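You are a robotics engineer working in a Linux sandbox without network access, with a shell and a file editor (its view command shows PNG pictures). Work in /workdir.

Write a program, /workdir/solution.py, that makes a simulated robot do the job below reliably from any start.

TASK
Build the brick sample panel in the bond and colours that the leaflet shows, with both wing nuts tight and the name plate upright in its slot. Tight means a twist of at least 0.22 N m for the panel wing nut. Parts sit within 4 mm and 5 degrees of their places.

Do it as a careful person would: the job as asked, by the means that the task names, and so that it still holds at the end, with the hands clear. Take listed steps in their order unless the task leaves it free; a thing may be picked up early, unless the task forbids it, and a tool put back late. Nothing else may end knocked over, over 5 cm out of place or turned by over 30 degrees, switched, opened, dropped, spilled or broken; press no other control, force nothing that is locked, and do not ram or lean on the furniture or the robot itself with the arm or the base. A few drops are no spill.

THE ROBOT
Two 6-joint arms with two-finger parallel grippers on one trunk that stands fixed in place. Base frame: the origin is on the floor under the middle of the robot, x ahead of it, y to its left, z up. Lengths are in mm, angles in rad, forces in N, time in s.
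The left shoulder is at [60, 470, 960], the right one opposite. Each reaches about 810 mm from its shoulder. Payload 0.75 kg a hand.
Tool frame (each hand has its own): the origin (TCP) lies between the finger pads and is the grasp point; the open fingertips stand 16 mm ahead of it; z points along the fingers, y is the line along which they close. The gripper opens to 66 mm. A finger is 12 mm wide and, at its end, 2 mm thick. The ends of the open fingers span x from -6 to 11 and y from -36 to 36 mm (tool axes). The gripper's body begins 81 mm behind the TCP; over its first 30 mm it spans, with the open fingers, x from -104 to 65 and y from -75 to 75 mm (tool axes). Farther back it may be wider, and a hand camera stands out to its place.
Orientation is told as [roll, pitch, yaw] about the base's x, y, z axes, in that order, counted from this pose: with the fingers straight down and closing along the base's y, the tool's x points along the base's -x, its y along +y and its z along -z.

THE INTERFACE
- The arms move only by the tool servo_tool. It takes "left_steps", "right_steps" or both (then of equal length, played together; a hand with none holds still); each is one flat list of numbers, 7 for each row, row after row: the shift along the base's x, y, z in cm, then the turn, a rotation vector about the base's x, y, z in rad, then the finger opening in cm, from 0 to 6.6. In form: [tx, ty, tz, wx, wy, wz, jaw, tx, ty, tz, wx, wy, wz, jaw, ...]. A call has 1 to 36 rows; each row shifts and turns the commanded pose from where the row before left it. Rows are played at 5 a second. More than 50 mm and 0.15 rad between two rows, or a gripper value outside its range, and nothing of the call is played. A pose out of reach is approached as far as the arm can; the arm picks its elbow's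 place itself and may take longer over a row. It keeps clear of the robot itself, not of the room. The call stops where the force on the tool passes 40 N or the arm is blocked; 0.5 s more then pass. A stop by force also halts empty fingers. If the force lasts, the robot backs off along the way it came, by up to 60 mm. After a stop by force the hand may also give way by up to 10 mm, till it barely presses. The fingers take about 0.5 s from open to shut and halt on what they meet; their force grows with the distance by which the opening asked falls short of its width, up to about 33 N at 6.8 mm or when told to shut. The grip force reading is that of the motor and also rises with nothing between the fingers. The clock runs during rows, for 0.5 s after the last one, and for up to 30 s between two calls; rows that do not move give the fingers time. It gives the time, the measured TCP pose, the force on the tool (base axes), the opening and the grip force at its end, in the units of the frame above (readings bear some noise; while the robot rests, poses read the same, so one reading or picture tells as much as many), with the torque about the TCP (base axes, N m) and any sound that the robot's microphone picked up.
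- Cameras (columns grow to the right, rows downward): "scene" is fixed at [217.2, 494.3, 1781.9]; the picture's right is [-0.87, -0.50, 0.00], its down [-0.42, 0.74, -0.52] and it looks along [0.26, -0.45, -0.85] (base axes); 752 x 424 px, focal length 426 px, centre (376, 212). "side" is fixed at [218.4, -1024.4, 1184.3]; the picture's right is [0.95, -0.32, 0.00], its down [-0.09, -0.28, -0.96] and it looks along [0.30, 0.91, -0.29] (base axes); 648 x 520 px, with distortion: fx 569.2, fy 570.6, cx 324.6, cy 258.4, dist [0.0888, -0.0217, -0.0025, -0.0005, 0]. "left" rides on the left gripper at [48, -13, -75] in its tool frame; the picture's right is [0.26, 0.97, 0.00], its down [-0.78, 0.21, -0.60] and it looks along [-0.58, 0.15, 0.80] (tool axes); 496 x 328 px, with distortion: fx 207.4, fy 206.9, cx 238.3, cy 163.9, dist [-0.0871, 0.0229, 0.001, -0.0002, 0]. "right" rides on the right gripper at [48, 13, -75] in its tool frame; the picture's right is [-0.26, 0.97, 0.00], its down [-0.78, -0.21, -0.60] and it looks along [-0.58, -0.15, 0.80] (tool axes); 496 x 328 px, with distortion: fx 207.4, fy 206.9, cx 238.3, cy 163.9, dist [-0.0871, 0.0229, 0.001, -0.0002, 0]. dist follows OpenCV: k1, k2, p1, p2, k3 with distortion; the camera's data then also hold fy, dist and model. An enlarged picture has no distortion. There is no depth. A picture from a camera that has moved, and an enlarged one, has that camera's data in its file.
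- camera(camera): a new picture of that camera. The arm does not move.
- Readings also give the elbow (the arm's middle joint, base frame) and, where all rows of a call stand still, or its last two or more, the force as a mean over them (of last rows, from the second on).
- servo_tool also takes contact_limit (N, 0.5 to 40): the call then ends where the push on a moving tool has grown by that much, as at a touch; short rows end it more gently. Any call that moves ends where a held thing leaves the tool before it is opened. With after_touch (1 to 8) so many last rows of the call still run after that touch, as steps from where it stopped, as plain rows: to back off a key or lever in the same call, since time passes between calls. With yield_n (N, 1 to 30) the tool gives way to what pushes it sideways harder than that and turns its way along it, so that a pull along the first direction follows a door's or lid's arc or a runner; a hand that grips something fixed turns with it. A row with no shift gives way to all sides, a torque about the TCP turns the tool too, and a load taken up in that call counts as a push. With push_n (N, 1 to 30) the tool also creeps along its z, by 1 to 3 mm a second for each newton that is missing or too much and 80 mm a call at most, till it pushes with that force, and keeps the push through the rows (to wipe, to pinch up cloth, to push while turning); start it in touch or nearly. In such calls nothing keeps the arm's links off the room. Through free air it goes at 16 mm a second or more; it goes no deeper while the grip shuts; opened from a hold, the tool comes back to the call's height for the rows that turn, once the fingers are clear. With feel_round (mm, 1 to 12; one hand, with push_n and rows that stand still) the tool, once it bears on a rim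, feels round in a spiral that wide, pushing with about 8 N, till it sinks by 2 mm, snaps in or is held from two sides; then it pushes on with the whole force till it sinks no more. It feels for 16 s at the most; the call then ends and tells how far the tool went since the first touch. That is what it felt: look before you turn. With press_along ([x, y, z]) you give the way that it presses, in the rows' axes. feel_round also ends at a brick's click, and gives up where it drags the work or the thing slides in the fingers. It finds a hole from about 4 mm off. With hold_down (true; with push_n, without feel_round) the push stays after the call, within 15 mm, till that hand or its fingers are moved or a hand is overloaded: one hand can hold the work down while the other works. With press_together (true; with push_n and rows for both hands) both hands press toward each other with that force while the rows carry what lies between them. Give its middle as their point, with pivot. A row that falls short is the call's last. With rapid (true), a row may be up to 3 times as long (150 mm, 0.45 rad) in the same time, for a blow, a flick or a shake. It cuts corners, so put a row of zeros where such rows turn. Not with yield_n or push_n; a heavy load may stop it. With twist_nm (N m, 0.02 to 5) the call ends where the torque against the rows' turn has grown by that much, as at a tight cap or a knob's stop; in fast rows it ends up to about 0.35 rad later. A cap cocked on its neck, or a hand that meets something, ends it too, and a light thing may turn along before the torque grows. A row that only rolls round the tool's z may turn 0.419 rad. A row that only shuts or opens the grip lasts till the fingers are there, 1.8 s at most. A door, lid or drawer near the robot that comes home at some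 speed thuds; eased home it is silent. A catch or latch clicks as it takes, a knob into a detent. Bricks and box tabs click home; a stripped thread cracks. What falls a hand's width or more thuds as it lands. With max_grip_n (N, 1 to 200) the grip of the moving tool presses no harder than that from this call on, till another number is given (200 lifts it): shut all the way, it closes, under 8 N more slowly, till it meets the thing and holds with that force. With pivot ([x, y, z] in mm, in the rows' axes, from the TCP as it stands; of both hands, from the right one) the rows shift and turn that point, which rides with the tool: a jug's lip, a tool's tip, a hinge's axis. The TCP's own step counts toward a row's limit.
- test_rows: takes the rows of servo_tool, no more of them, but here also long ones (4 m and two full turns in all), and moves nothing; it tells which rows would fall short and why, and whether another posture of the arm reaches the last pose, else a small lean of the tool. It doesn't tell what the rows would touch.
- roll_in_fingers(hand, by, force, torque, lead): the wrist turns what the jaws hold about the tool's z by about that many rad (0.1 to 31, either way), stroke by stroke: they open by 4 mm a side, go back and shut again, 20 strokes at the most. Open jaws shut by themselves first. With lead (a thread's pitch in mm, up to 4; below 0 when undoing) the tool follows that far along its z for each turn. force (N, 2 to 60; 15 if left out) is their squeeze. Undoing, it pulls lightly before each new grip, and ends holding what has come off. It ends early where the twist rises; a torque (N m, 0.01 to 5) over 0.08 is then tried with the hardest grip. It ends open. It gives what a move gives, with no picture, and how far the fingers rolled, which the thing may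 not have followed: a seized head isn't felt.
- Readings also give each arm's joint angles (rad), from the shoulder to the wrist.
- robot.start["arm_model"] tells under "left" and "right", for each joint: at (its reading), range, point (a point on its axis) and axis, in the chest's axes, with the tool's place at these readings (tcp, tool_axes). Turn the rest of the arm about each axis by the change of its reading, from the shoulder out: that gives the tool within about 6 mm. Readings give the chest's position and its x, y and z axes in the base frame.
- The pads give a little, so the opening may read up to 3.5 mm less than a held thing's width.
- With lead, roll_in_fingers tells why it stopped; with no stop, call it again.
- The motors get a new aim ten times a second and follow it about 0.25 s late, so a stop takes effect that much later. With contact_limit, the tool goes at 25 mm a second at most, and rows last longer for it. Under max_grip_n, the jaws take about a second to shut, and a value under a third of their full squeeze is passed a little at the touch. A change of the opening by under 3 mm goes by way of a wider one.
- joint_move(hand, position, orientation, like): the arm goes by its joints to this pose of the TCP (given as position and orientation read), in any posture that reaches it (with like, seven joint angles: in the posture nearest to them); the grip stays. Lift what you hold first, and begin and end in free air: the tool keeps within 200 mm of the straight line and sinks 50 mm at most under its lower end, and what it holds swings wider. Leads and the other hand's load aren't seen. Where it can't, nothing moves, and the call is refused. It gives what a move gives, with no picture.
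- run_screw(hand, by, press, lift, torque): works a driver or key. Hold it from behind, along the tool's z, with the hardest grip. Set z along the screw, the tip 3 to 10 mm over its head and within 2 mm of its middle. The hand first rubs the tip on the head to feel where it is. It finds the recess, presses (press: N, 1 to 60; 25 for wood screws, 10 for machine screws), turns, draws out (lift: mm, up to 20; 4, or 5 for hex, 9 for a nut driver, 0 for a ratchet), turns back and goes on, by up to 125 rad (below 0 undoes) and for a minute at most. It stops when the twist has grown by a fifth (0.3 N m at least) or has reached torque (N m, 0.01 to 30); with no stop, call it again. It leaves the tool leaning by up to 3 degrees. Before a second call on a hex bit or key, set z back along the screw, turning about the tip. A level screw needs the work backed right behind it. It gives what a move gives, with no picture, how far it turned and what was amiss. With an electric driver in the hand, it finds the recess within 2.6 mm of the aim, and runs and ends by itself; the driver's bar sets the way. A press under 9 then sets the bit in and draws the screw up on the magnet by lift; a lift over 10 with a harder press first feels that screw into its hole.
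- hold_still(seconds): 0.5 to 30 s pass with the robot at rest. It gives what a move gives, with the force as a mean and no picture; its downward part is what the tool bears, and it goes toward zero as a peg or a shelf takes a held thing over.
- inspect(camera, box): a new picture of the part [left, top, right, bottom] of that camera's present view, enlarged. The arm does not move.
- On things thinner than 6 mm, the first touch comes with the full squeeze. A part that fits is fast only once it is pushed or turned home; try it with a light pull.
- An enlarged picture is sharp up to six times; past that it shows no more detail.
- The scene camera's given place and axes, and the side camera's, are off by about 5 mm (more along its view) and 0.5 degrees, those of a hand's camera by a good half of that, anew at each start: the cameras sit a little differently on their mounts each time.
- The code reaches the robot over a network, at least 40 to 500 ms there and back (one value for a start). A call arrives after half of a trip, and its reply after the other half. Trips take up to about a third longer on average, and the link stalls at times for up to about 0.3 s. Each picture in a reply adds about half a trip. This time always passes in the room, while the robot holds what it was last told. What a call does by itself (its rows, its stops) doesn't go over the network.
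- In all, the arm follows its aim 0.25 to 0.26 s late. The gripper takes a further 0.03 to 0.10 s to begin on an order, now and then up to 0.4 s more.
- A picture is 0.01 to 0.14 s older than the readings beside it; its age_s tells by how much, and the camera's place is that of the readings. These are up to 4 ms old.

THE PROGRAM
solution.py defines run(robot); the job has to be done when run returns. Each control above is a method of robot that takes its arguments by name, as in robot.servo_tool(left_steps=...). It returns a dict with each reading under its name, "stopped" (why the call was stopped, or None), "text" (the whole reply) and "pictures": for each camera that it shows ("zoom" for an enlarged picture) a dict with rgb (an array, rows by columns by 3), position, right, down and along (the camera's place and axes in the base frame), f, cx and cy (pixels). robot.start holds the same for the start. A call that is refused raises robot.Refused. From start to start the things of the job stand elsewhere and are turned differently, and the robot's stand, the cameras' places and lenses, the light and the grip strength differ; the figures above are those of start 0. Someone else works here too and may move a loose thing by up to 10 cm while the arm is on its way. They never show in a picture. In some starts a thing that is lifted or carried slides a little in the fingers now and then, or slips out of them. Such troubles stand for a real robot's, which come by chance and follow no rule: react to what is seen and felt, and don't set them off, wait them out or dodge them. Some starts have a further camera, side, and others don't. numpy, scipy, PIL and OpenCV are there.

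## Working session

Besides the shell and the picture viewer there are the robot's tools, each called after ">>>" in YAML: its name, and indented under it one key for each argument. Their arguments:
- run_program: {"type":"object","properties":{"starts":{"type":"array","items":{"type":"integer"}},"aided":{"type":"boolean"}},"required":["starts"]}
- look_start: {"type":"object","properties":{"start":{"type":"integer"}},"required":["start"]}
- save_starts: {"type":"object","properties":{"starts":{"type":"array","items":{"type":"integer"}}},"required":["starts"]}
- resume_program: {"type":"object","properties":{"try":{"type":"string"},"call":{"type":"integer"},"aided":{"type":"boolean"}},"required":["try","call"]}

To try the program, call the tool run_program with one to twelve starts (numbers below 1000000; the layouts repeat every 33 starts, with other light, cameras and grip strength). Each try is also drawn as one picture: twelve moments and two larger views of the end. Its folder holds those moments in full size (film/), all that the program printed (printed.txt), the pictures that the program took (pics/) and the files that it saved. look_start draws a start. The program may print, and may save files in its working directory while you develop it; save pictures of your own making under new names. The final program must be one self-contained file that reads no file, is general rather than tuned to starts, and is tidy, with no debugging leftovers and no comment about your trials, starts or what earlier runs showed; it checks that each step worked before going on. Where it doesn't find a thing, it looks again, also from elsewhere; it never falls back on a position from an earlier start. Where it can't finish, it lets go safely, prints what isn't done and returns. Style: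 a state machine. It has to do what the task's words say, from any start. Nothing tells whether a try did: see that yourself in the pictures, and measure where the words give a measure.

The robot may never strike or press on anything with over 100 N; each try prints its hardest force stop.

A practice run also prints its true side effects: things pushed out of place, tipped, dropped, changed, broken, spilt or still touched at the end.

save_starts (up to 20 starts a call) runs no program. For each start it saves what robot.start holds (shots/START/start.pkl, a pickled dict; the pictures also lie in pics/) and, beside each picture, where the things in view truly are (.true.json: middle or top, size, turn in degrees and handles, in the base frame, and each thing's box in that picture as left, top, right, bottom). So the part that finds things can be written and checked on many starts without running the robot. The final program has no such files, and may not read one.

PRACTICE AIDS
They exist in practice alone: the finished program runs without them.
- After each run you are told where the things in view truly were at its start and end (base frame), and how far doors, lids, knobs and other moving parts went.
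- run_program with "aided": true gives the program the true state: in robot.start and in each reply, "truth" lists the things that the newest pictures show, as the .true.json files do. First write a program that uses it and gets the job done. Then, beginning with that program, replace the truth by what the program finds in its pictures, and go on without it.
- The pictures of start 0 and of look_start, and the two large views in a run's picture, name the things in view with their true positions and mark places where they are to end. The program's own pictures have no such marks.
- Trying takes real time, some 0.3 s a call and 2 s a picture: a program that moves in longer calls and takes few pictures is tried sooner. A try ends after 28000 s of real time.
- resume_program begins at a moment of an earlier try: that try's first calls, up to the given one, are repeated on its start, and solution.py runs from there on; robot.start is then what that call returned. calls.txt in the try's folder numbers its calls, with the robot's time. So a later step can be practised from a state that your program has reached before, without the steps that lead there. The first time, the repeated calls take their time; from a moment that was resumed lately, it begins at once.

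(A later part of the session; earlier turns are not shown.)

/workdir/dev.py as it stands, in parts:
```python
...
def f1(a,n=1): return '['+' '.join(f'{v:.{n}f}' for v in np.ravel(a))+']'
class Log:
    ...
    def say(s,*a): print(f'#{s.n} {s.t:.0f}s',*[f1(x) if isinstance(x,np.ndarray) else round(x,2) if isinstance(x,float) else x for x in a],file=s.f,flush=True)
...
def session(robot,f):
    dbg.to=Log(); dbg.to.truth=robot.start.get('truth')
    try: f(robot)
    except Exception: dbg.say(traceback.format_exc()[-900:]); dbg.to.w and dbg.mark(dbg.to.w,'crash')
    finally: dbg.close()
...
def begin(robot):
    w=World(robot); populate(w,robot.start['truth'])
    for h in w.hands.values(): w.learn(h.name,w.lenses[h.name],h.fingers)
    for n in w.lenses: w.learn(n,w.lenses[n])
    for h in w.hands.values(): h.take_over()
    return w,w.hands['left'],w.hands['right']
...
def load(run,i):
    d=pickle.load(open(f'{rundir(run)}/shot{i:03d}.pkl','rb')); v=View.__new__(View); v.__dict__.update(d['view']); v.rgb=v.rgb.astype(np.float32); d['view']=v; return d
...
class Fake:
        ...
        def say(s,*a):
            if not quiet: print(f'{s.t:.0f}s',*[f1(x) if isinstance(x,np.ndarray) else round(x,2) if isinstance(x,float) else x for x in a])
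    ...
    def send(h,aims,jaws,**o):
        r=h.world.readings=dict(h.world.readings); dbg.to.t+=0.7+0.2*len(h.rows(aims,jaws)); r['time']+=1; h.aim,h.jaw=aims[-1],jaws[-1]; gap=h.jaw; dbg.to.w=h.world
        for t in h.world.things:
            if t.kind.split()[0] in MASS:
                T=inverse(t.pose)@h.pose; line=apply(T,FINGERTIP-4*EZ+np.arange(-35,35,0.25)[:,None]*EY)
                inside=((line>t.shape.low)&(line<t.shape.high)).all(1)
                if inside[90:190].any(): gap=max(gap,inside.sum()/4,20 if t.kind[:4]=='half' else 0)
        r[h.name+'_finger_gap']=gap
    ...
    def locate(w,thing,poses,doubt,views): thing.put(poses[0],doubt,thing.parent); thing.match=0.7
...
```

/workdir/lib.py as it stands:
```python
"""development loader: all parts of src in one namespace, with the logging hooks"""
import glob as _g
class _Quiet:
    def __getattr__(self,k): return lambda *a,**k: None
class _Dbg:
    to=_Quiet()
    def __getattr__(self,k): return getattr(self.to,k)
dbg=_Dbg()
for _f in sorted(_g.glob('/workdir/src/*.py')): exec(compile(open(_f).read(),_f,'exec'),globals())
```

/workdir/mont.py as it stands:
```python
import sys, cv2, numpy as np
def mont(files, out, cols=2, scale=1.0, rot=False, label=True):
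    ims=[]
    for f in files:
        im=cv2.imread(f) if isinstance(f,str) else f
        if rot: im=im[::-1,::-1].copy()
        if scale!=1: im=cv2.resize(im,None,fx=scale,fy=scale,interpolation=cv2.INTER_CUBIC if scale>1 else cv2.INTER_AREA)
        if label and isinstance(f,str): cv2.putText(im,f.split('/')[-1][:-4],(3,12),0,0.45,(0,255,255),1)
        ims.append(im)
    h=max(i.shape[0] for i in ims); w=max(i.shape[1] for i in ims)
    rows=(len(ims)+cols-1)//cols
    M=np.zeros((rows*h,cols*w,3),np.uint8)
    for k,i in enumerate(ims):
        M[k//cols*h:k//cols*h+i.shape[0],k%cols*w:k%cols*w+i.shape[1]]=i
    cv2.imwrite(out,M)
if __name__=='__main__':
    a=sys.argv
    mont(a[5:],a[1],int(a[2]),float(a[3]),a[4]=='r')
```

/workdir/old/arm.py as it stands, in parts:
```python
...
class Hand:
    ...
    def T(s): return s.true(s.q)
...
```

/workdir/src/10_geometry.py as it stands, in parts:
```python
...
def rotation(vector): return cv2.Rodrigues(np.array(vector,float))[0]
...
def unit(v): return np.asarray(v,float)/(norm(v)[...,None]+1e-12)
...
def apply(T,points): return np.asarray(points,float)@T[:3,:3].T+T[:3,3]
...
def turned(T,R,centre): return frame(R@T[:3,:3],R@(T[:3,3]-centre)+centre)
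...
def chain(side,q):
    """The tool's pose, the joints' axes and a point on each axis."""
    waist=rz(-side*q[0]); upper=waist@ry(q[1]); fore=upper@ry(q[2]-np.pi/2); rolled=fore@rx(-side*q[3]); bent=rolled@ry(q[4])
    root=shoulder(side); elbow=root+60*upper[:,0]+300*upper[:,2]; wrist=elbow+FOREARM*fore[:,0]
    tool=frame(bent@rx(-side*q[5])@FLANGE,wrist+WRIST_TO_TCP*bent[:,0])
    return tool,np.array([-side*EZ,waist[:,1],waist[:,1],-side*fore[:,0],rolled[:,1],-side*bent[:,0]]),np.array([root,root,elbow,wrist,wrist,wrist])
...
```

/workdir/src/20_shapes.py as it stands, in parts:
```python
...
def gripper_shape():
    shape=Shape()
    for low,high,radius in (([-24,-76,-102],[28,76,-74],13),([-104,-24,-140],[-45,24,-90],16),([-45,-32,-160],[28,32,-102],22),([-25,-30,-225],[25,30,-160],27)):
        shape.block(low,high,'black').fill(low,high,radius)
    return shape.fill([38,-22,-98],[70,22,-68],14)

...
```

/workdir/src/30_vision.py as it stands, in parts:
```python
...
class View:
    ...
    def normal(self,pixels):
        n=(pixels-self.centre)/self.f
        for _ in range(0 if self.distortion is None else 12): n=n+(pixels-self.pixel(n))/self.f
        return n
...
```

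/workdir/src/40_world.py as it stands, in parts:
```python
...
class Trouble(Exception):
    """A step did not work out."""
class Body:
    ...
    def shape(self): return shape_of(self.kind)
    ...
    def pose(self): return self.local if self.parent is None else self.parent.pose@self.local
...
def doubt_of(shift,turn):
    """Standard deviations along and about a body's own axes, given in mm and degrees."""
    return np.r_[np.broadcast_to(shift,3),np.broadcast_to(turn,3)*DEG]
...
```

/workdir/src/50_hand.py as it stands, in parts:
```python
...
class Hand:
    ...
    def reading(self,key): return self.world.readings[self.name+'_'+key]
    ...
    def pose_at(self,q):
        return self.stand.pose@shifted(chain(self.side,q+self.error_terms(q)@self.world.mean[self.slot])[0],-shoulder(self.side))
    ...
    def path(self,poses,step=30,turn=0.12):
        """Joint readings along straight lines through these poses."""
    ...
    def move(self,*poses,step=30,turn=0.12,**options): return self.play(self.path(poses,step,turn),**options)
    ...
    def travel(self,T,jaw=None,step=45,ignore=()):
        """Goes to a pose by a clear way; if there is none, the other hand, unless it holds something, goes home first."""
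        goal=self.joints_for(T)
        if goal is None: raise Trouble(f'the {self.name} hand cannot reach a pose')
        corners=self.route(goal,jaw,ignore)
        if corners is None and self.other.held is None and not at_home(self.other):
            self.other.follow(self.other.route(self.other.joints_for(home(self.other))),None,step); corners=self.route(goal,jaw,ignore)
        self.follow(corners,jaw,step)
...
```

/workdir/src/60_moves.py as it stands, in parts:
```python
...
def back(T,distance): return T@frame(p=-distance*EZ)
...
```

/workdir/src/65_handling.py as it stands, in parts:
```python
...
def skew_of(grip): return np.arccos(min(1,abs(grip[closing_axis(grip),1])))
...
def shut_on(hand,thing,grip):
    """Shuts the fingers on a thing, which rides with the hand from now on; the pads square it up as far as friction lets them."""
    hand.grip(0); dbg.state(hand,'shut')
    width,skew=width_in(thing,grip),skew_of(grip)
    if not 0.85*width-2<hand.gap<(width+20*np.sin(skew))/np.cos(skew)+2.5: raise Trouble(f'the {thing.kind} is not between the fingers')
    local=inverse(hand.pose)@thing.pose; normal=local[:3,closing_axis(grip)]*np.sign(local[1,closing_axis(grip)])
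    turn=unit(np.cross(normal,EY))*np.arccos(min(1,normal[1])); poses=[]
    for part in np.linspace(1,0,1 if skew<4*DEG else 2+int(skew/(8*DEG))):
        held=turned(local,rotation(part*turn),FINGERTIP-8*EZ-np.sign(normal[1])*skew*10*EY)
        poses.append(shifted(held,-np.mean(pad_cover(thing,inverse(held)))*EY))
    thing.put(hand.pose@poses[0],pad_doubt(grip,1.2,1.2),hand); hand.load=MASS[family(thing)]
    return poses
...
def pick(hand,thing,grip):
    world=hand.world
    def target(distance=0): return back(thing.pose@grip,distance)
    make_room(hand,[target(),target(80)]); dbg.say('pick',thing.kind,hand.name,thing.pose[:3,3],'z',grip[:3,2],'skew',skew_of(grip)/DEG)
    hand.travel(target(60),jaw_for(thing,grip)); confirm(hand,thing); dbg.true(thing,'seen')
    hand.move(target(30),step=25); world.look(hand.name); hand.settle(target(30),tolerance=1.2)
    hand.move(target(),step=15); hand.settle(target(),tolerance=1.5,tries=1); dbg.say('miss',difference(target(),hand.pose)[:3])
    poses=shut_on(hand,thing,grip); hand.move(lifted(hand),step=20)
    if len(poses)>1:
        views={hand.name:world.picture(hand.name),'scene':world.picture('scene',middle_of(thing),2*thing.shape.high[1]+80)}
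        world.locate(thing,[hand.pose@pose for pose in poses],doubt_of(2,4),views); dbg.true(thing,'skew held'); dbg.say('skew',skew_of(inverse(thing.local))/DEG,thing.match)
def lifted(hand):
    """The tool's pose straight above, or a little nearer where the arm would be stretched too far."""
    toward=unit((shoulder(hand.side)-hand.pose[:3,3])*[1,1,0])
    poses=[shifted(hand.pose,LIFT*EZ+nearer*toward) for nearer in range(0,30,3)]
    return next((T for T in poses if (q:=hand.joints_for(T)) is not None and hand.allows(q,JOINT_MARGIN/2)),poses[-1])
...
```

View /workdir/v/a.png

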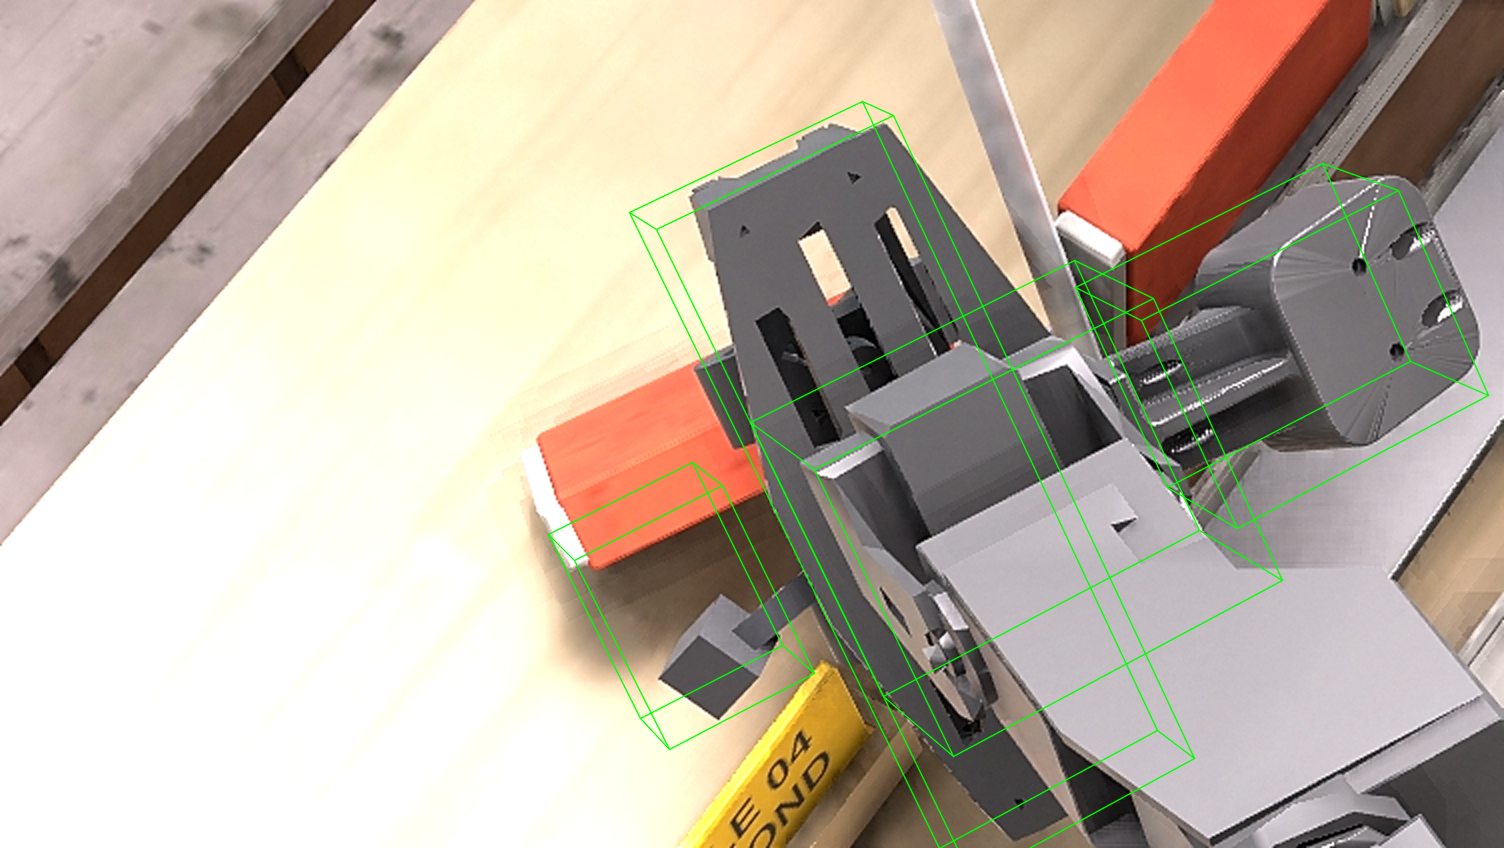

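```bash
cd /workdir && python3 - <<'E'
p='src/20_shapes.py'; s=open(p).read()
s=s.replace("""    for low,high,radius in (([-24,-76,-102],[28,76,-74],13),""","""    for low,high,radius in (([-24,-76,-102],[28,76,-74],13),([-31,-56,-102],[30,56,-74],14),([-39,-38,-102],[33,38,-74],14),
            """)
open(p,'w').write(s)
p='src/65_handling.py'; s=open(p).read()
s=s.replace("""        held=turned(local,rotation(part*turn),FINGERTIP-8*EZ-np.sign(normal[1])*skew*10*EY)
""","""        held=turned(local,rotation(part*turn),far_edge)
""")
s=s.replace("""    turn=unit(np.cross(normal,EY))*np.arccos(min(1,normal[1])); poses=[]
""","""    turn=unit(np.cross(normal,EY))*np.arccos(min(1,normal[1])); poses=[]
    far_edge=apply(local,thing.shape.high*[1,0,1]+apply(grip,FINGERTIP)*EY)
""")
s=s.replace("""    poses=shut_on(hand,thing,grip); hand.move(lifted(hand),step=20)
""","""    poses=shut_on(hand,thing,grip); why=hand.move(lifted(hand) if skew_of(grip)<25*DEG else back(hand.pose,60),step=20)
    if why: raise Trouble(why)
""")
s=s.replace("world.locate(thing,[hand.pose@pose for pose in poses],doubt_of(2,4),views)","world.locate(thing,[hand.pose@pose for pose in poses],doubt_of((2,2,4),4),views)")
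open(p,'w').write(s)
E
grep -n "def gripper_shape" -A8 src/20_shapes.py
```

```text
124:def gripper_shape():
125-    shape=Shape()
126-    for low,high,radius in (([-24,-76,-102],[28,76,-74],13),([-31,-56,-102],[30,56,-74],14),([-39,-38,-102],[33,38,-74],14),
127-            ([-104,-24,-140],[-45,24,-90],16),([-45,-32,-160],[28,32,-102],22),([-25,-30,-225],[25,30,-160],27)):
128-        shape.block(low,high,'black').fill(low,high,radius)
129-    return shape.fill([38,-22,-98],[70,22,-68],14)
130-
131-@functools.lru_cache(None)
132-def shape_of(kind):
```

>>> resume_program:
  try: "037_start0"
  call: 144
  aided: true

```text
start 0: the program ran to its end; ended at 375 s after 119 calls; force stops 0; side effects: none; picture: runs/039_start0/film.png
truly, at the start (base frame, mm): brick slip middle [410.0, 321.0, 768.0], turned -96.0 degrees; brick slip middle [454.0, -444.0, 768.0], turned -91.0 degrees; joint rail middle [402.0, -55.0, 746.0], turned -94.0 degrees; half brick slip middle [565.0, 264.0, 768.0], turned -80.0 degrees; brick slip middle [391.0, -412.0, 768.0], turned -91.0 degrees; half brick slip middle [745.0, 181.0, 768.0], turned -124.0 degrees; joint rail middle [460.0, -60.0, 746.0], turned -90.0 degrees; brick slip middle [509.0, 304.0, 768.0], turned -94.0 degrees; brick slip middle [508.0, -458.0, 768.0], turned -85.0 degrees; joint rail middle [508.0, -60.0, 746.0], turned -90.0 degrees; half brick slip middle [566.0, -327.0, 768.0], turned -87.0 degrees; brick slip middle [461.0, 323.0, 768.0], turned -93.0 degrees; half brick slip middle [626.0, -386.0, 768.0], turned -85.0 degrees; joint rail middle [568.0, -29.0, 746.0], turned -91.0 degrees; name plate middle [690.0, 275.0, 768.0], turned -90.0 degrees; panel wing nut middle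 [590.0, -514.0, 751.0], turned -119.0 degrees
truly, at the end (base frame, mm): brick slip middle [671.0, 43.0, 782.0], turned -90.0 degrees; brick slip middle [670.0, -163.0, 782.0], turned -90.0 degrees; joint rail middle [670.0, -60.0, 814.0], turned -90.0 degrees; half brick slip middle [668.0, 94.0, 847.0], turned -90.0 degrees; brick slip middle [671.0, -59.0, 845.0], turned -90.0 degrees; half brick slip middle [671.0, -214.0, 845.0], turned -90.0 degrees; joint rail middle [670.0, -61.0, 879.0], turned -90.0 degrees; brick slip middle [669.0, 43.0, 912.0], turned -90.0 degrees; brick slip middle [508.0, -458.0, 768.0], turned -85.0 degrees; joint rail middle [508.0, -60.0, 746.0], turned -90.0 degrees; half brick slip middle [566.0, -327.0, 768.0], turned -87.0 degrees; brick slip middle [461.0, 323.0, 768.0], turned -93.0 degrees; half brick slip middle [626.0, -386.0, 768.0], turned -85.0 degrees; joint rail middle [568.0, -29.0, 746.0], turned -91.0 degrees; name plate middle [690.0, 275.0, 768.0], turned -90.0 degrees; panel wing nut middle [590.0, -514.0, 751.0], turned -119.0 degrees
```

```bash
cd /workdir && ./lg 'look' | cut -c1-170 | tail -75
```

```text
/workdir/runs/039_start0
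#144 0s STEP the half red slip 3 of course 2
#144 0s left lean inf
#144 0s right lean 18.0
#144 0s skew [-1.9 48.4 4.9 -16.5] 1 1.08
#144 0s pick half red left [744.9 181.0 739.9] z [0.8 0.0 -0.7] skew 48.87
#146 214s seen half red est [745.0 180.9 768.4] yaw -33.9 tilt 0.0 | true [745 181 768] -34.0 0
#150 219s miss [1.2 1.2 1.9]
#151 220s shut left [727.9 167.6 791.1] q [0.41 1.18 0.73 0.24 0.38 -1.83] F [-2.3 0.2 1.9] M [0.13 -0.08 0.08] gap 19.2 33.0
#154 221s locate half red [25.5 17.9 15.7 17.8 14.7 9.3 7.7 7.6]
#154 221s skew held half red est [717.6 196.0 766.6] yaw -29.9 tilt 47.4 | true [718 196 766] -30.0 48
#154 221s skew 0.37 0.79
#157 230s to put half red est [376.5 -2.6 795.9] yaw -0.7 tilt 0.5 | true [377 -3 796] -1.0 1
#163 237s put half red est [379.4 1.0 768.5] yaw 0.0 tilt 0.0 | true [379 1 768] 0.0 0
#164 242s pick half red right [379.4 1.0 740.0] z [0.0 0.0 -1.0] skew 0.0
#166 244s seen half red est [379.3 0.4 768.5] yaw -0.1 tilt 0.0 | true [379 1 768] 0.0 0
#169 247s miss [1.1 -0.6 -0.3]
#170 248s shut right [380.1 -3.9 797.1] q [0.97 0.97 0.89 -0.02 1.30 2.50] F [0.9 1.5 4.3] M [-0.16 -0.02 0.02] gap 19.6 32.7
#171 250s MARK fetched real 94s
#175 261s hover half red est [659.7 -213.4 914.8] yaw 0.3 tilt 24.8 | true [660 -214 914] 0.0 24
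#175 261s lean 22.0 25.0 4.0
#180 265s low half red est [659.3 -213.6 852.9] yaw 0.4 tilt 21.6 | true [659 -214 853] 0.0 21
#180 265s edge [-9.7 -50.4 5.8 -10.3 51.1 6.1]
#181 268s landed right [646.8 -217.0 873.4] q [0.46 0.92 0.77 -0.22 1.11 2.05] F [6.9 2.8 -3.3] M [0.15 -0.17 0.05] gap 19.6 33.3
#186 273s stood half red est [670.8 -213.3 845.1] yaw 0.0 tilt 0.3 | true [671 -214 845] 0.0 0
#186 273s rel [0.6 0.6 -0.2 -0.0 -0.2 0.0] 0.7
#186 273s MARK fitted real 140s
#186 273s STEP the rail on course 2
#186 273s pick rail left [460.1 -59.9 740.1] z [0.0 -0.5 -0.9] skew 0.0
#188 278s seen rail est [460.1 -59.9 746.6] yaw 0.1 tilt 0.0 | true [460 -60 746] 0.0 0
#193 283s miss [0.9 1.0 -0.3]
#194 285s shut left [461.2 -9.3 755.1] q [0.78 1.02 1.04 0.49 0.77 2.09] F [-5.8 5.5 2.1] M [-0.16 -0.12 0.09] gap 26.8 33.0
#201 296s shown rail est [481.6 -21.5 971.1] yaw -0.2 tilt 0.7 | true [482 -21 971] 0.0 0
#208 304s miss [-0.3 1.1 -2.8]
#210 305s shut right [482.5 -20.4 974.3] q [1.02 0.63 1.66 -2.29 0.96 0.91] F [-0.2 -0.2 3.4] M [0.14 0.11 0.04] gap 12.4 32.9
#214 308s taken rail est [483.2 -21.1 968.7] yaw 0.2 tilt 0.9 | true [483 -21 968] 0.0 1
#214 308s MARK fetched real 219s
#218 318s holes [0.4 0.0 29.6 2.4 0.2 40.9]
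#223 322s holes [0.3 -1.8 0.9 0.8 -1.5 15.9]
#228 327s holes [0.3 -1.1 -6.8 -1.5 -0.8 9.0]
#231 329s holes [-0.5 -0.1 -16.6 -2.6 0.2 -1.2]
#234 331s holes [-0.0 -0.2 -11.5 0.6 -0.1 -5.2]
#235 334s low right [669.4 -60.7 918.1] q [0.68 1.01 1.08 -2.54 0.62 0.99] F [-5.5 -4.1 0.7] M [0.03 0.13 -0.06] gap 12.4 32.6
#235 334s  rail est [670.1 -61.6 918.2] yaw -0.3 tilt 0.9 | true [669 -61 918] 0.0 1
#239 338s seated rail est [670.6 -60.2 879.3] yaw -0.0 tilt 2.4 | true [670 -61 879] 0.0 3
#239 338s rel [0.0 -0.0 2.2 0.2 2.4 -0.0] 0.53
#239 338s MARK fitted real 300s
#239 338s STEP the full brown slip 1 of course 3
#239 338s left lean 32.0
#239 338s right lean inf
#239 338s pick full brown left [509.2 303.8 740.0] z [0.0 -0.6 -0.8] skew 0.0
#241 345s seen full brown est [509.3 303.7 768.6] yaw -3.4 tilt 0.0 | true [509 304 768] -4.0 0
#246 350s miss [0.8 0.3 0.8]
#247 351s shut left [510.9 315.9 793.5] q [0.07 0.70 1.62 0.81 1.01 1.11] F [3.4 0.1 -0.4] M [-0.16 0.12 -0.14] gap 19.7 32.6
#248 353s MARK fetched real 328s
#252 360s hover full brown est [654.9 42.0 977.8] yaw 0.1 tilt 34.0 | true [655 42 977] 0.0 34
#252 360s lean 30.0 36.0 8.0
#257 365s low full brown est [658.3 37.9 936.1] yaw -0.2 tilt 30.9 | true [658 39 936] 0.0 31
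#257 365s edge [-6.1 -106.6 27.6 -5.3 96.4 25.0]
#258 369s landed left [640.8 54.2 935.9] q [0.54 0.95 0.70 0.49 0.76 1.72] F [16.3 -11.1 -4.1] M [0.06 0.00 -0.21] gap 19.7 32.7
#263 374s stood full brown est [669.5 42.3 911.2] yaw -0.3 tilt 7.3 | true [669 43 912] 0.0 8
#263 374s rel [2.9 -0.3 2.5 0.0 -7.3 -0.3] 0.59
#263 374s MARK fitted real 387s
```

```bash
cd /workdir && ./lg | grep look | tail -7 | cut -c1-170; ls runs/039*/shot*.pkl | wc -l; python3 show.py - "range(N-6,N)" 3 1.0 e 2>&1 | tail -3; cat show.py
```

```text
#243 346s look 36 left q0.68 n172 x1.3 hand[0.1 0.4 -0.1][0.0 -0.0 0.0]
#251 360s look 37 right q0.51 n225 x2.5 hand[0.9 -0.3 1.8][0.3 -0.2 -0.2] full brown[-0.7 -0.6 0.5][-0.2 0.9 -0.3] m0.50
#252 360s look 38 left q0.62 n317 x2.0 hand[0.4 0.2 0.7][-0.0 -0.2 -0.0] full brown[0.6 0.3 -0.3][-0.0 -0.3 0.0] m0.89
#256 365s look 39 right q0.55 n203 x1.4 hand[-0.0 -0.0 0.5][0.0 -0.0 -0.0] full brown[0.3 0.3 0.5][-0.1 -0.0 0.0] m0.66
#257 365s look 40 left q0.62 n290 x1.0 hand[-0.2 -0.2 0.2][0.0 -0.0 -0.1] full brown[-0.1 -0.2 0.1][-0.0 -0.1 -0.1] m0.91
#262 374s look 41 right q0.52 n222 x3.2 hand[-0.3 0.7 -0.7][-0.0 0.0 0.1]
#263 374s look 42 left q0.52 n419 x3.2 hand[0.2 0.4 -0.0][-0.1 0.1 0.1]
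43
                                                                             ~~~~^^^^^^
  File "<string>", line 1, in <module>
NameError: name 'N' is not defined
"""show.py run idx cols scale [flags: e edges, b black, g gain, f flip hand pictures] [out]"""
import sys
from dev import *
from mont import mont
a=sys.argv; fl=a[5] if len(a)>5 else ''
idx=range(len(glob.glob(rundir(a[1])+'/shot*.pkl'))) if a[2]=='all' else eval(a[2]); ims=[]
for i in idx:
    c=load(a[1],i); v=c['view']; im=draw(v,c['eye'],[(shape_of(k),T) for k,T in c['scene']],float(a[4])*(1 if c['cam'] in SIDE else 496/v.size[0]),'e' in fl,min(2.5,130/v.rgb.mean()) if 'g' in fl else 1,'b' in fl)
    if c['cam'] in SIDE and c['eye'][2,1]>0.3: im=im[::-1,::-1].copy()
    cv2.putText(im,f"{i} {c['cam']} {c['tag']}",(3,14),0,0.5,(0,255,255),1); ims.append(im[:int(340*float(a[4]))] if 0 else im)
mont(ims,a[6] if len(a)>6 else 'v/a.png',int(a[3]))
```

```bash
cd /workdir && sed -i 's/^idx=range(len(glob.glob(rundir(a\[1\])+.\/shot\*.pkl.))) if a\[2\]==.all. else eval(a\[2\]); ims=\[\]/N=len(glob.glob(rundir(a[1])+"\/shot*.pkl")); idx=range(N) if a[2]=="all" else eval(a[2]); ims=[]/' show.py && python3 show.py - "range(N-6,N)" 2 1.3 eb; python3 - <<'E'
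import pickle,glob,numpy as np
np.set_printoptions(precision=3,suppress=True,linewidth=250)
for r in pickle.load(open(glob.glob('/workdir/runs/039*/rec.pkl')[0],'rb'))[-8:]: print(r['h'],'goal',r['goal'],'q-goal',r['q']-r['goal'],'aim-q',r['aim']-r['q'],r['F'],r['M'])
E
```

```text
left goal [0.552 0.909 0.577 0.401 0.855 1.812] q-goal [-0.007 -0.008  0.022  0.009 -0.007 -0.004] aim-q [ 0.001 -0.005 -0.056  0.004  0.013  0.002] [-8.9, 5.1, -5.8] [0.05, -0.08, 0.07]
left goal [0.557 0.872 0.672 0.405 0.78  1.776] q-goal [ 0.002  0.027 -0.016 -0.002  0.012  0.006] aim-q [-0.001 -0.087 -0.003  0.003 -0.014 -0.006] [19.6, -10.3, -5.4] [0.06, 0.2, -0.03]
left goal [0.557 0.872 0.672 0.405 0.78  1.776] q-goal [ 0.002  0.027 -0.014 -0.002  0.011  0.009] aim-q [-0.005 -0.092  0.001  0.011 -0.018 -0.011] [15.4, -8.7, -7.3] [0.02, 0.18, -0.06]
left goal [0.541 0.994 0.591 0.451 0.831 1.788] q-goal [-0.002 -0.004 -0.039 -0.004  0.024  0.01 ] aim-q [-0.002 -0.068  0.03   0.015 -0.033 -0.014] [4.4, -3.5, -4.5] [0.12, 0.07, 0.0]
left goal [0.535 0.956 0.707 0.49  0.767 1.73 ] q-goal [ 0.003 -0.007 -0.005  0.004 -0.004 -0.011] aim-q [-0.003 -0.063 -0.004  0.007 -0.006  0.006] [16.3, -11.1, -4.1] [0.06, 0.0, -0.21]
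left goal [0.537 0.959 0.679 0.489 0.775 1.727] q-goal [ 0.001 -0.003  0.002 -0.007 -0.002  0.006] aim-q [-0.005 -0.006 -0.019  0.006  0.003 -0.005] [-8.0, 3.6, -0.5] [-0.06, -0.01, 0.01]
left goal [0.536 0.974 0.656 0.464 0.687 1.67 ] q-goal [ 0.002  0.009 -0.007 -0.007  0.008  0.007] aim-q [-0.005 -0.018  0.008  0.007 -0.018 -0.011] [-4.1, 4.0, -0.5] [0.03, 0.14, -0.03]
left goal [0.518 0.817 0.895 0.527 0.636 1.584] q-goal [-0.001 -0.007 -0.003  0.005 -0.002 -0.001] aim-q [-0.002 -0.046  0.005  0.001 -0.007 -0.003] [9.4, -5.4, -0.2] [0.1, 0.07, -0.07]
```

View /workdir/v/a.png

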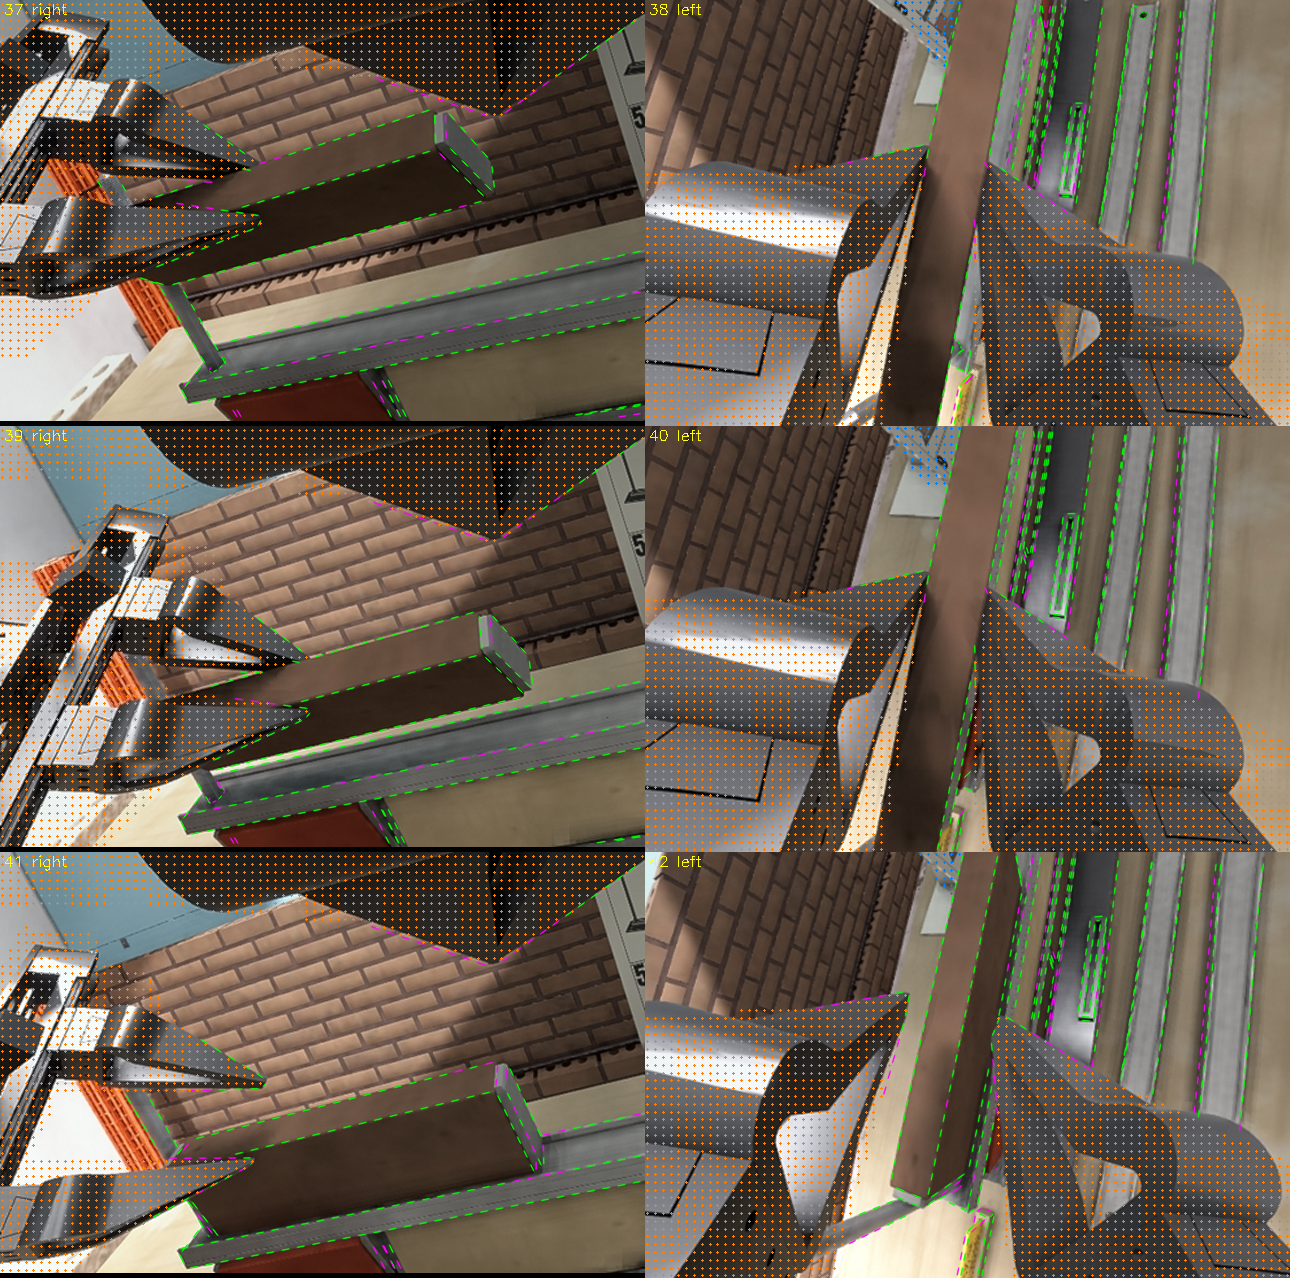

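```bash
cd /workdir && cp solution.py sol_panel.py && cat > solution.py <<'E'
import sys; sys.path.insert(0,'/workdir')
from dev import *
def run(robot): session(robot,test)
def test(robot):
    w,L,R=begin(robot); h=L
    q=np.array([0.1,0.7,0.95,0.3,0.8,1.2]); h.travel(h.pose_at(q)); q=h.aim.copy()
    def go(v,rows=1):
        q[2]=v; why=h.send([q.copy()]*rows,[66]*rows); T=chain(1,h.q)[0]
        dbg.say(f'aim {v:.3f}',why,'q-aim',f1(h.q-q,3),'read-chain',f1(np.array(h.reading('position'))-T[:3,3]),'F',f1(h.reading('force')))
    for v in list(np.arange(0.9,0.49,-0.04))+list(np.arange(0.54,0.91,0.04)): go(v)
    go(0.56); go(0.56,5); go(0.56,10); go(0.62); go(0.62,10); go(0.46); go(0.42); go(0.38); go(0.6); go(0.9)
E
```

```text
(no output)
```

>>> run_program:
  starts: [0]
  aided: true

```text
start 0: the program ran to its end; ended at 40 s after 34 calls; force stops 0; side effects: none; picture: runs/040_start0/film.png
truly, at the start (base frame, mm): brick slip middle [410.0, 321.0, 768.0], turned -96.0 degrees; brick slip middle [454.0, -444.0, 768.0], turned -91.0 degrees; joint rail middle [402.0, -55.0, 746.0], turned -94.0 degrees; half brick slip middle [565.0, 264.0, 768.0], turned -80.0 degrees; brick slip middle [391.0, -412.0, 768.0], turned -91.0 degrees; half brick slip middle [745.0, 181.0, 768.0], turned -124.0 degrees; joint rail middle [460.0, -60.0, 746.0], turned -90.0 degrees; brick slip middle [509.0, 304.0, 768.0], turned -94.0 degrees; brick slip middle [508.0, -458.0, 768.0], turned -85.0 degrees; joint rail middle [508.0, -60.0, 746.0], turned -90.0 degrees; half brick slip middle [566.0, -327.0, 768.0], turned -87.0 degrees; brick slip middle [461.0, 323.0, 768.0], turned -93.0 degrees; half brick slip middle [626.0, -386.0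, 768.0], turned -85.0 degrees; joint rail middle [568.0, -29.0, 746.0], turned -91.0 degrees; name plate middle [690.0, 275.0, 768.0], turned -90.0 degrees; panel wing nut middle [590.0, -514.0, 751.0], turned -119.0 degrees
truly, at the end (base frame, mm): brick slip middle [410.0, 321.0, 768.0], turned -96.0 degrees; brick slip middle [454.0, -444.0, 768.0], turned -91.0 degrees; joint rail middle [402.0, -55.0, 746.0], turned -94.0 degrees; half brick slip middle [565.0, 264.0, 768.0], turned -80.0 degrees; brick slip middle [391.0, -412.0, 768.0], turned -91.0 degrees; half brick slip middle [745.0, 181.0, 768.0], turned -124.0 degrees; joint rail middle [460.0, -60.0, 746.0], turned -90.0 degrees; brick slip middle [509.0, 304.0, 768.0], turned -94.0 degrees; brick slip middle [508.0, -458.0, 768.0], turned -85.0 degrees; joint rail middle [508.0, -60.0, 746.0], turned -90.0 degrees; half brick slip middle [566.0, -327.0, 768.0], turned -87.0 degrees; brick slip middle [461.0, 323.0, 768.0], turned -93.0 degrees; half brick slip middle [626.0, -386.0, 768.0], turned -85.0 degrees; joint rail middle [568.0, -29.0, 746.0], turned -91.0 degrees; name plate middle [690.0, 275.0, 768.0], turned -90.0 degrees; panel wing nut middle [590.0, -514.0, 751.0], turned -119.0 degrees
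```

```bash
cd /workdir && ./lg 'look' | cut -c1-220 | tail -45
```

```text
/workdir/runs/040_start0
#4 8s aim 0.900 None q-aim [0.000 0.011 0.027 -0.001 -0.004 0.004] read-chain [-0.7 -0.2 -0.2] F [-4.8 0.9 -1.9]
#5 9s aim 0.860 None q-aim [0.000 0.011 0.032 -0.001 -0.004 -0.001] read-chain [-0.5 -0.5 -0.1] F [-5.0 0.0 -0.7]
#6 10s aim 0.820 None q-aim [0.000 0.013 0.020 -0.002 -0.002 0.002] read-chain [-0.5 0.1 0.8] F [-6.6 1.3 -1.3]
#7 11s aim 0.780 None q-aim [0.000 0.013 0.028 -0.008 0.003 0.006] read-chain [-0.5 -0.3 0.8] F [-5.2 0.5 -1.0]
#8 12s aim 0.740 None q-aim [0.001 0.013 0.023 -0.001 -0.000 -0.003] read-chain [-0.4 0.4 0.4] F [-3.3 0.8 -0.4]
#9 13s aim 0.700 None q-aim [0.001 0.013 0.010 -0.009 0.005 0.009] read-chain [-0.8 -0.7 -0.9] F [-7.9 1.0 -3.4]
#10 14s aim 0.660 None q-aim [0.003 0.015 0.033 -0.009 -0.006 0.009] read-chain [-0.6 0.4 1.4] F [-4.6 0.0 -2.1]
#11 14s aim 0.620 None q-aim [0.003 0.015 0.036 -0.004 -0.006 0.004] read-chain [-0.7 0.2 0.5] F [-0.5 -0.2 -0.1]
#12 15s aim 0.580 None q-aim [0.003 0.015 0.008 -0.008 0.007 0.008] read-chain [-0.3 0.3 0.5] F [-7.7 1.1 -3.3]
#13 16s aim 0.540 None q-aim [0.003 0.017 0.013 -0.008 0.005 0.009] read-chain [-0.6 0.3 1.2] F [-7.0 0.1 -2.8]
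#14 17s aim 0.500 None q-aim [0.003 0.017 0.036 -0.008 -0.007 0.006] read-chain [-0.8 -0.0 1.1] F [-3.7 0.3 -1.4]
#15 18s aim 0.540 None q-aim [0.003 0.017 0.012 -0.002 -0.000 -0.003] read-chain [-0.8 0.2 2.1] F [5.3 0.0 3.9]
#16 19s aim 0.580 None q-aim [0.003 0.017 -0.011 -0.008 0.010 0.004] read-chain [-0.5 0.1 0.0] F [-5.2 0.9 -0.5]
#17 19s aim 0.620 None q-aim [0.003 0.017 0.001 -0.002 0.003 0.002] read-chain [-0.4 0.4 1.0] F [4.0 0.1 2.8]
#18 20s aim 0.660 None q-aim [0.003 0.017 -0.016 -0.002 0.007 0.002] read-chain [-0.5 0.6 0.9] F [-0.3 0.0 1.5]
#19 21s aim 0.700 None q-aim [0.001 0.017 -0.002 -0.001 0.010 0.001] read-chain [-0.6 -0.5 0.9] F [-5.8 -0.2 -1.7]
#20 22s aim 0.740 None q-aim [0.001 0.017 -0.009 0.001 0.010 -0.001] read-chain [-0.8 -0.4 0.5] F [1.7 -0.1 0.8]
#21 23s aim 0.780 None q-aim [0.001 0.017 0.005 -0.002 0.001 0.002] read-chain [-0.7 -0.2 1.0] F [4.7 0.9 0.4]
#22 24s aim 0.820 None q-aim [0.001 0.017 0.009 -0.004 -0.002 0.004] read-chain [-0.5 0.0 1.0] F [4.1 -0.1 1.5]
#23 24s aim 0.860 None q-aim [0.001 0.015 -0.000 -0.006 0.005 0.006] read-chain [-0.1 0.2 0.2] F [3.6 0.2 1.4]
#24 25s aim 0.900 None q-aim [0.001 0.015 -0.008 -0.006 0.005 0.006] read-chain [-0.5 -0.1 0.6] F [0.5 -0.5 0.9]
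#25 27s aim 0.560 None q-aim [0.001 0.006 0.019 -0.001 0.001 0.002] read-chain [-0.8 -0.3 -0.3] F [-8.6 1.1 -3.4]
#26 28s aim 0.560 None q-aim [0.001 0.006 0.019 -0.001 0.001 0.002] read-chain [-0.6 -0.3 -0.2] F [-7.6 0.8 -3.0]
#27 31s aim 0.560 None q-aim [0.001 0.008 0.018 -0.001 0.001 0.002] read-chain [-0.8 -0.3 0.9] F [-2.3 -0.7 -0.3]
#28 32s aim 0.620 None q-aim [0.001 0.013 -0.009 -0.001 0.007 0.004] read-chain [-0.3 -0.4 0.6] F [-0.9 0.8 0.8]
#29 34s aim 0.620 None q-aim [0.001 0.015 -0.009 -0.001 0.007 0.004] read-chain [-0.4 -0.2 -0.0] F [-1.9 -0.2 1.0]
#30 36s aim 0.460 None q-aim [0.000 0.018 0.001 -0.001 0.008 0.001] read-chain [-0.5 -0.4 -0.1] F [-7.4 1.3 -2.7]
#31 36s aim 0.420 None q-aim [0.000 0.020 -0.005 0.001 0.012 0.001] read-chain [-0.3 0.0 -0.8] F [-7.4 0.5 -2.8]
#32 37s aim 0.380 None q-aim [0.000 0.034 -0.010 0.001 0.019 0.001] read-chain [-0.5 0.1 -0.1] F [-4.0 0.0 -1.6]
#33 38s aim 0.600 None q-aim [0.000 0.020 0.006 0.003 -0.004 0.002] read-chain [-0.3 0.7 -0.1] F [6.5 -0.1 1.6]
#34 40s aim 0.900 None q-aim [0.001 0.018 -0.012 -0.002 -0.000 0.006] read-chain [-0.7 -0.2 -0.3] F [0.1 0.3 2.0]
```

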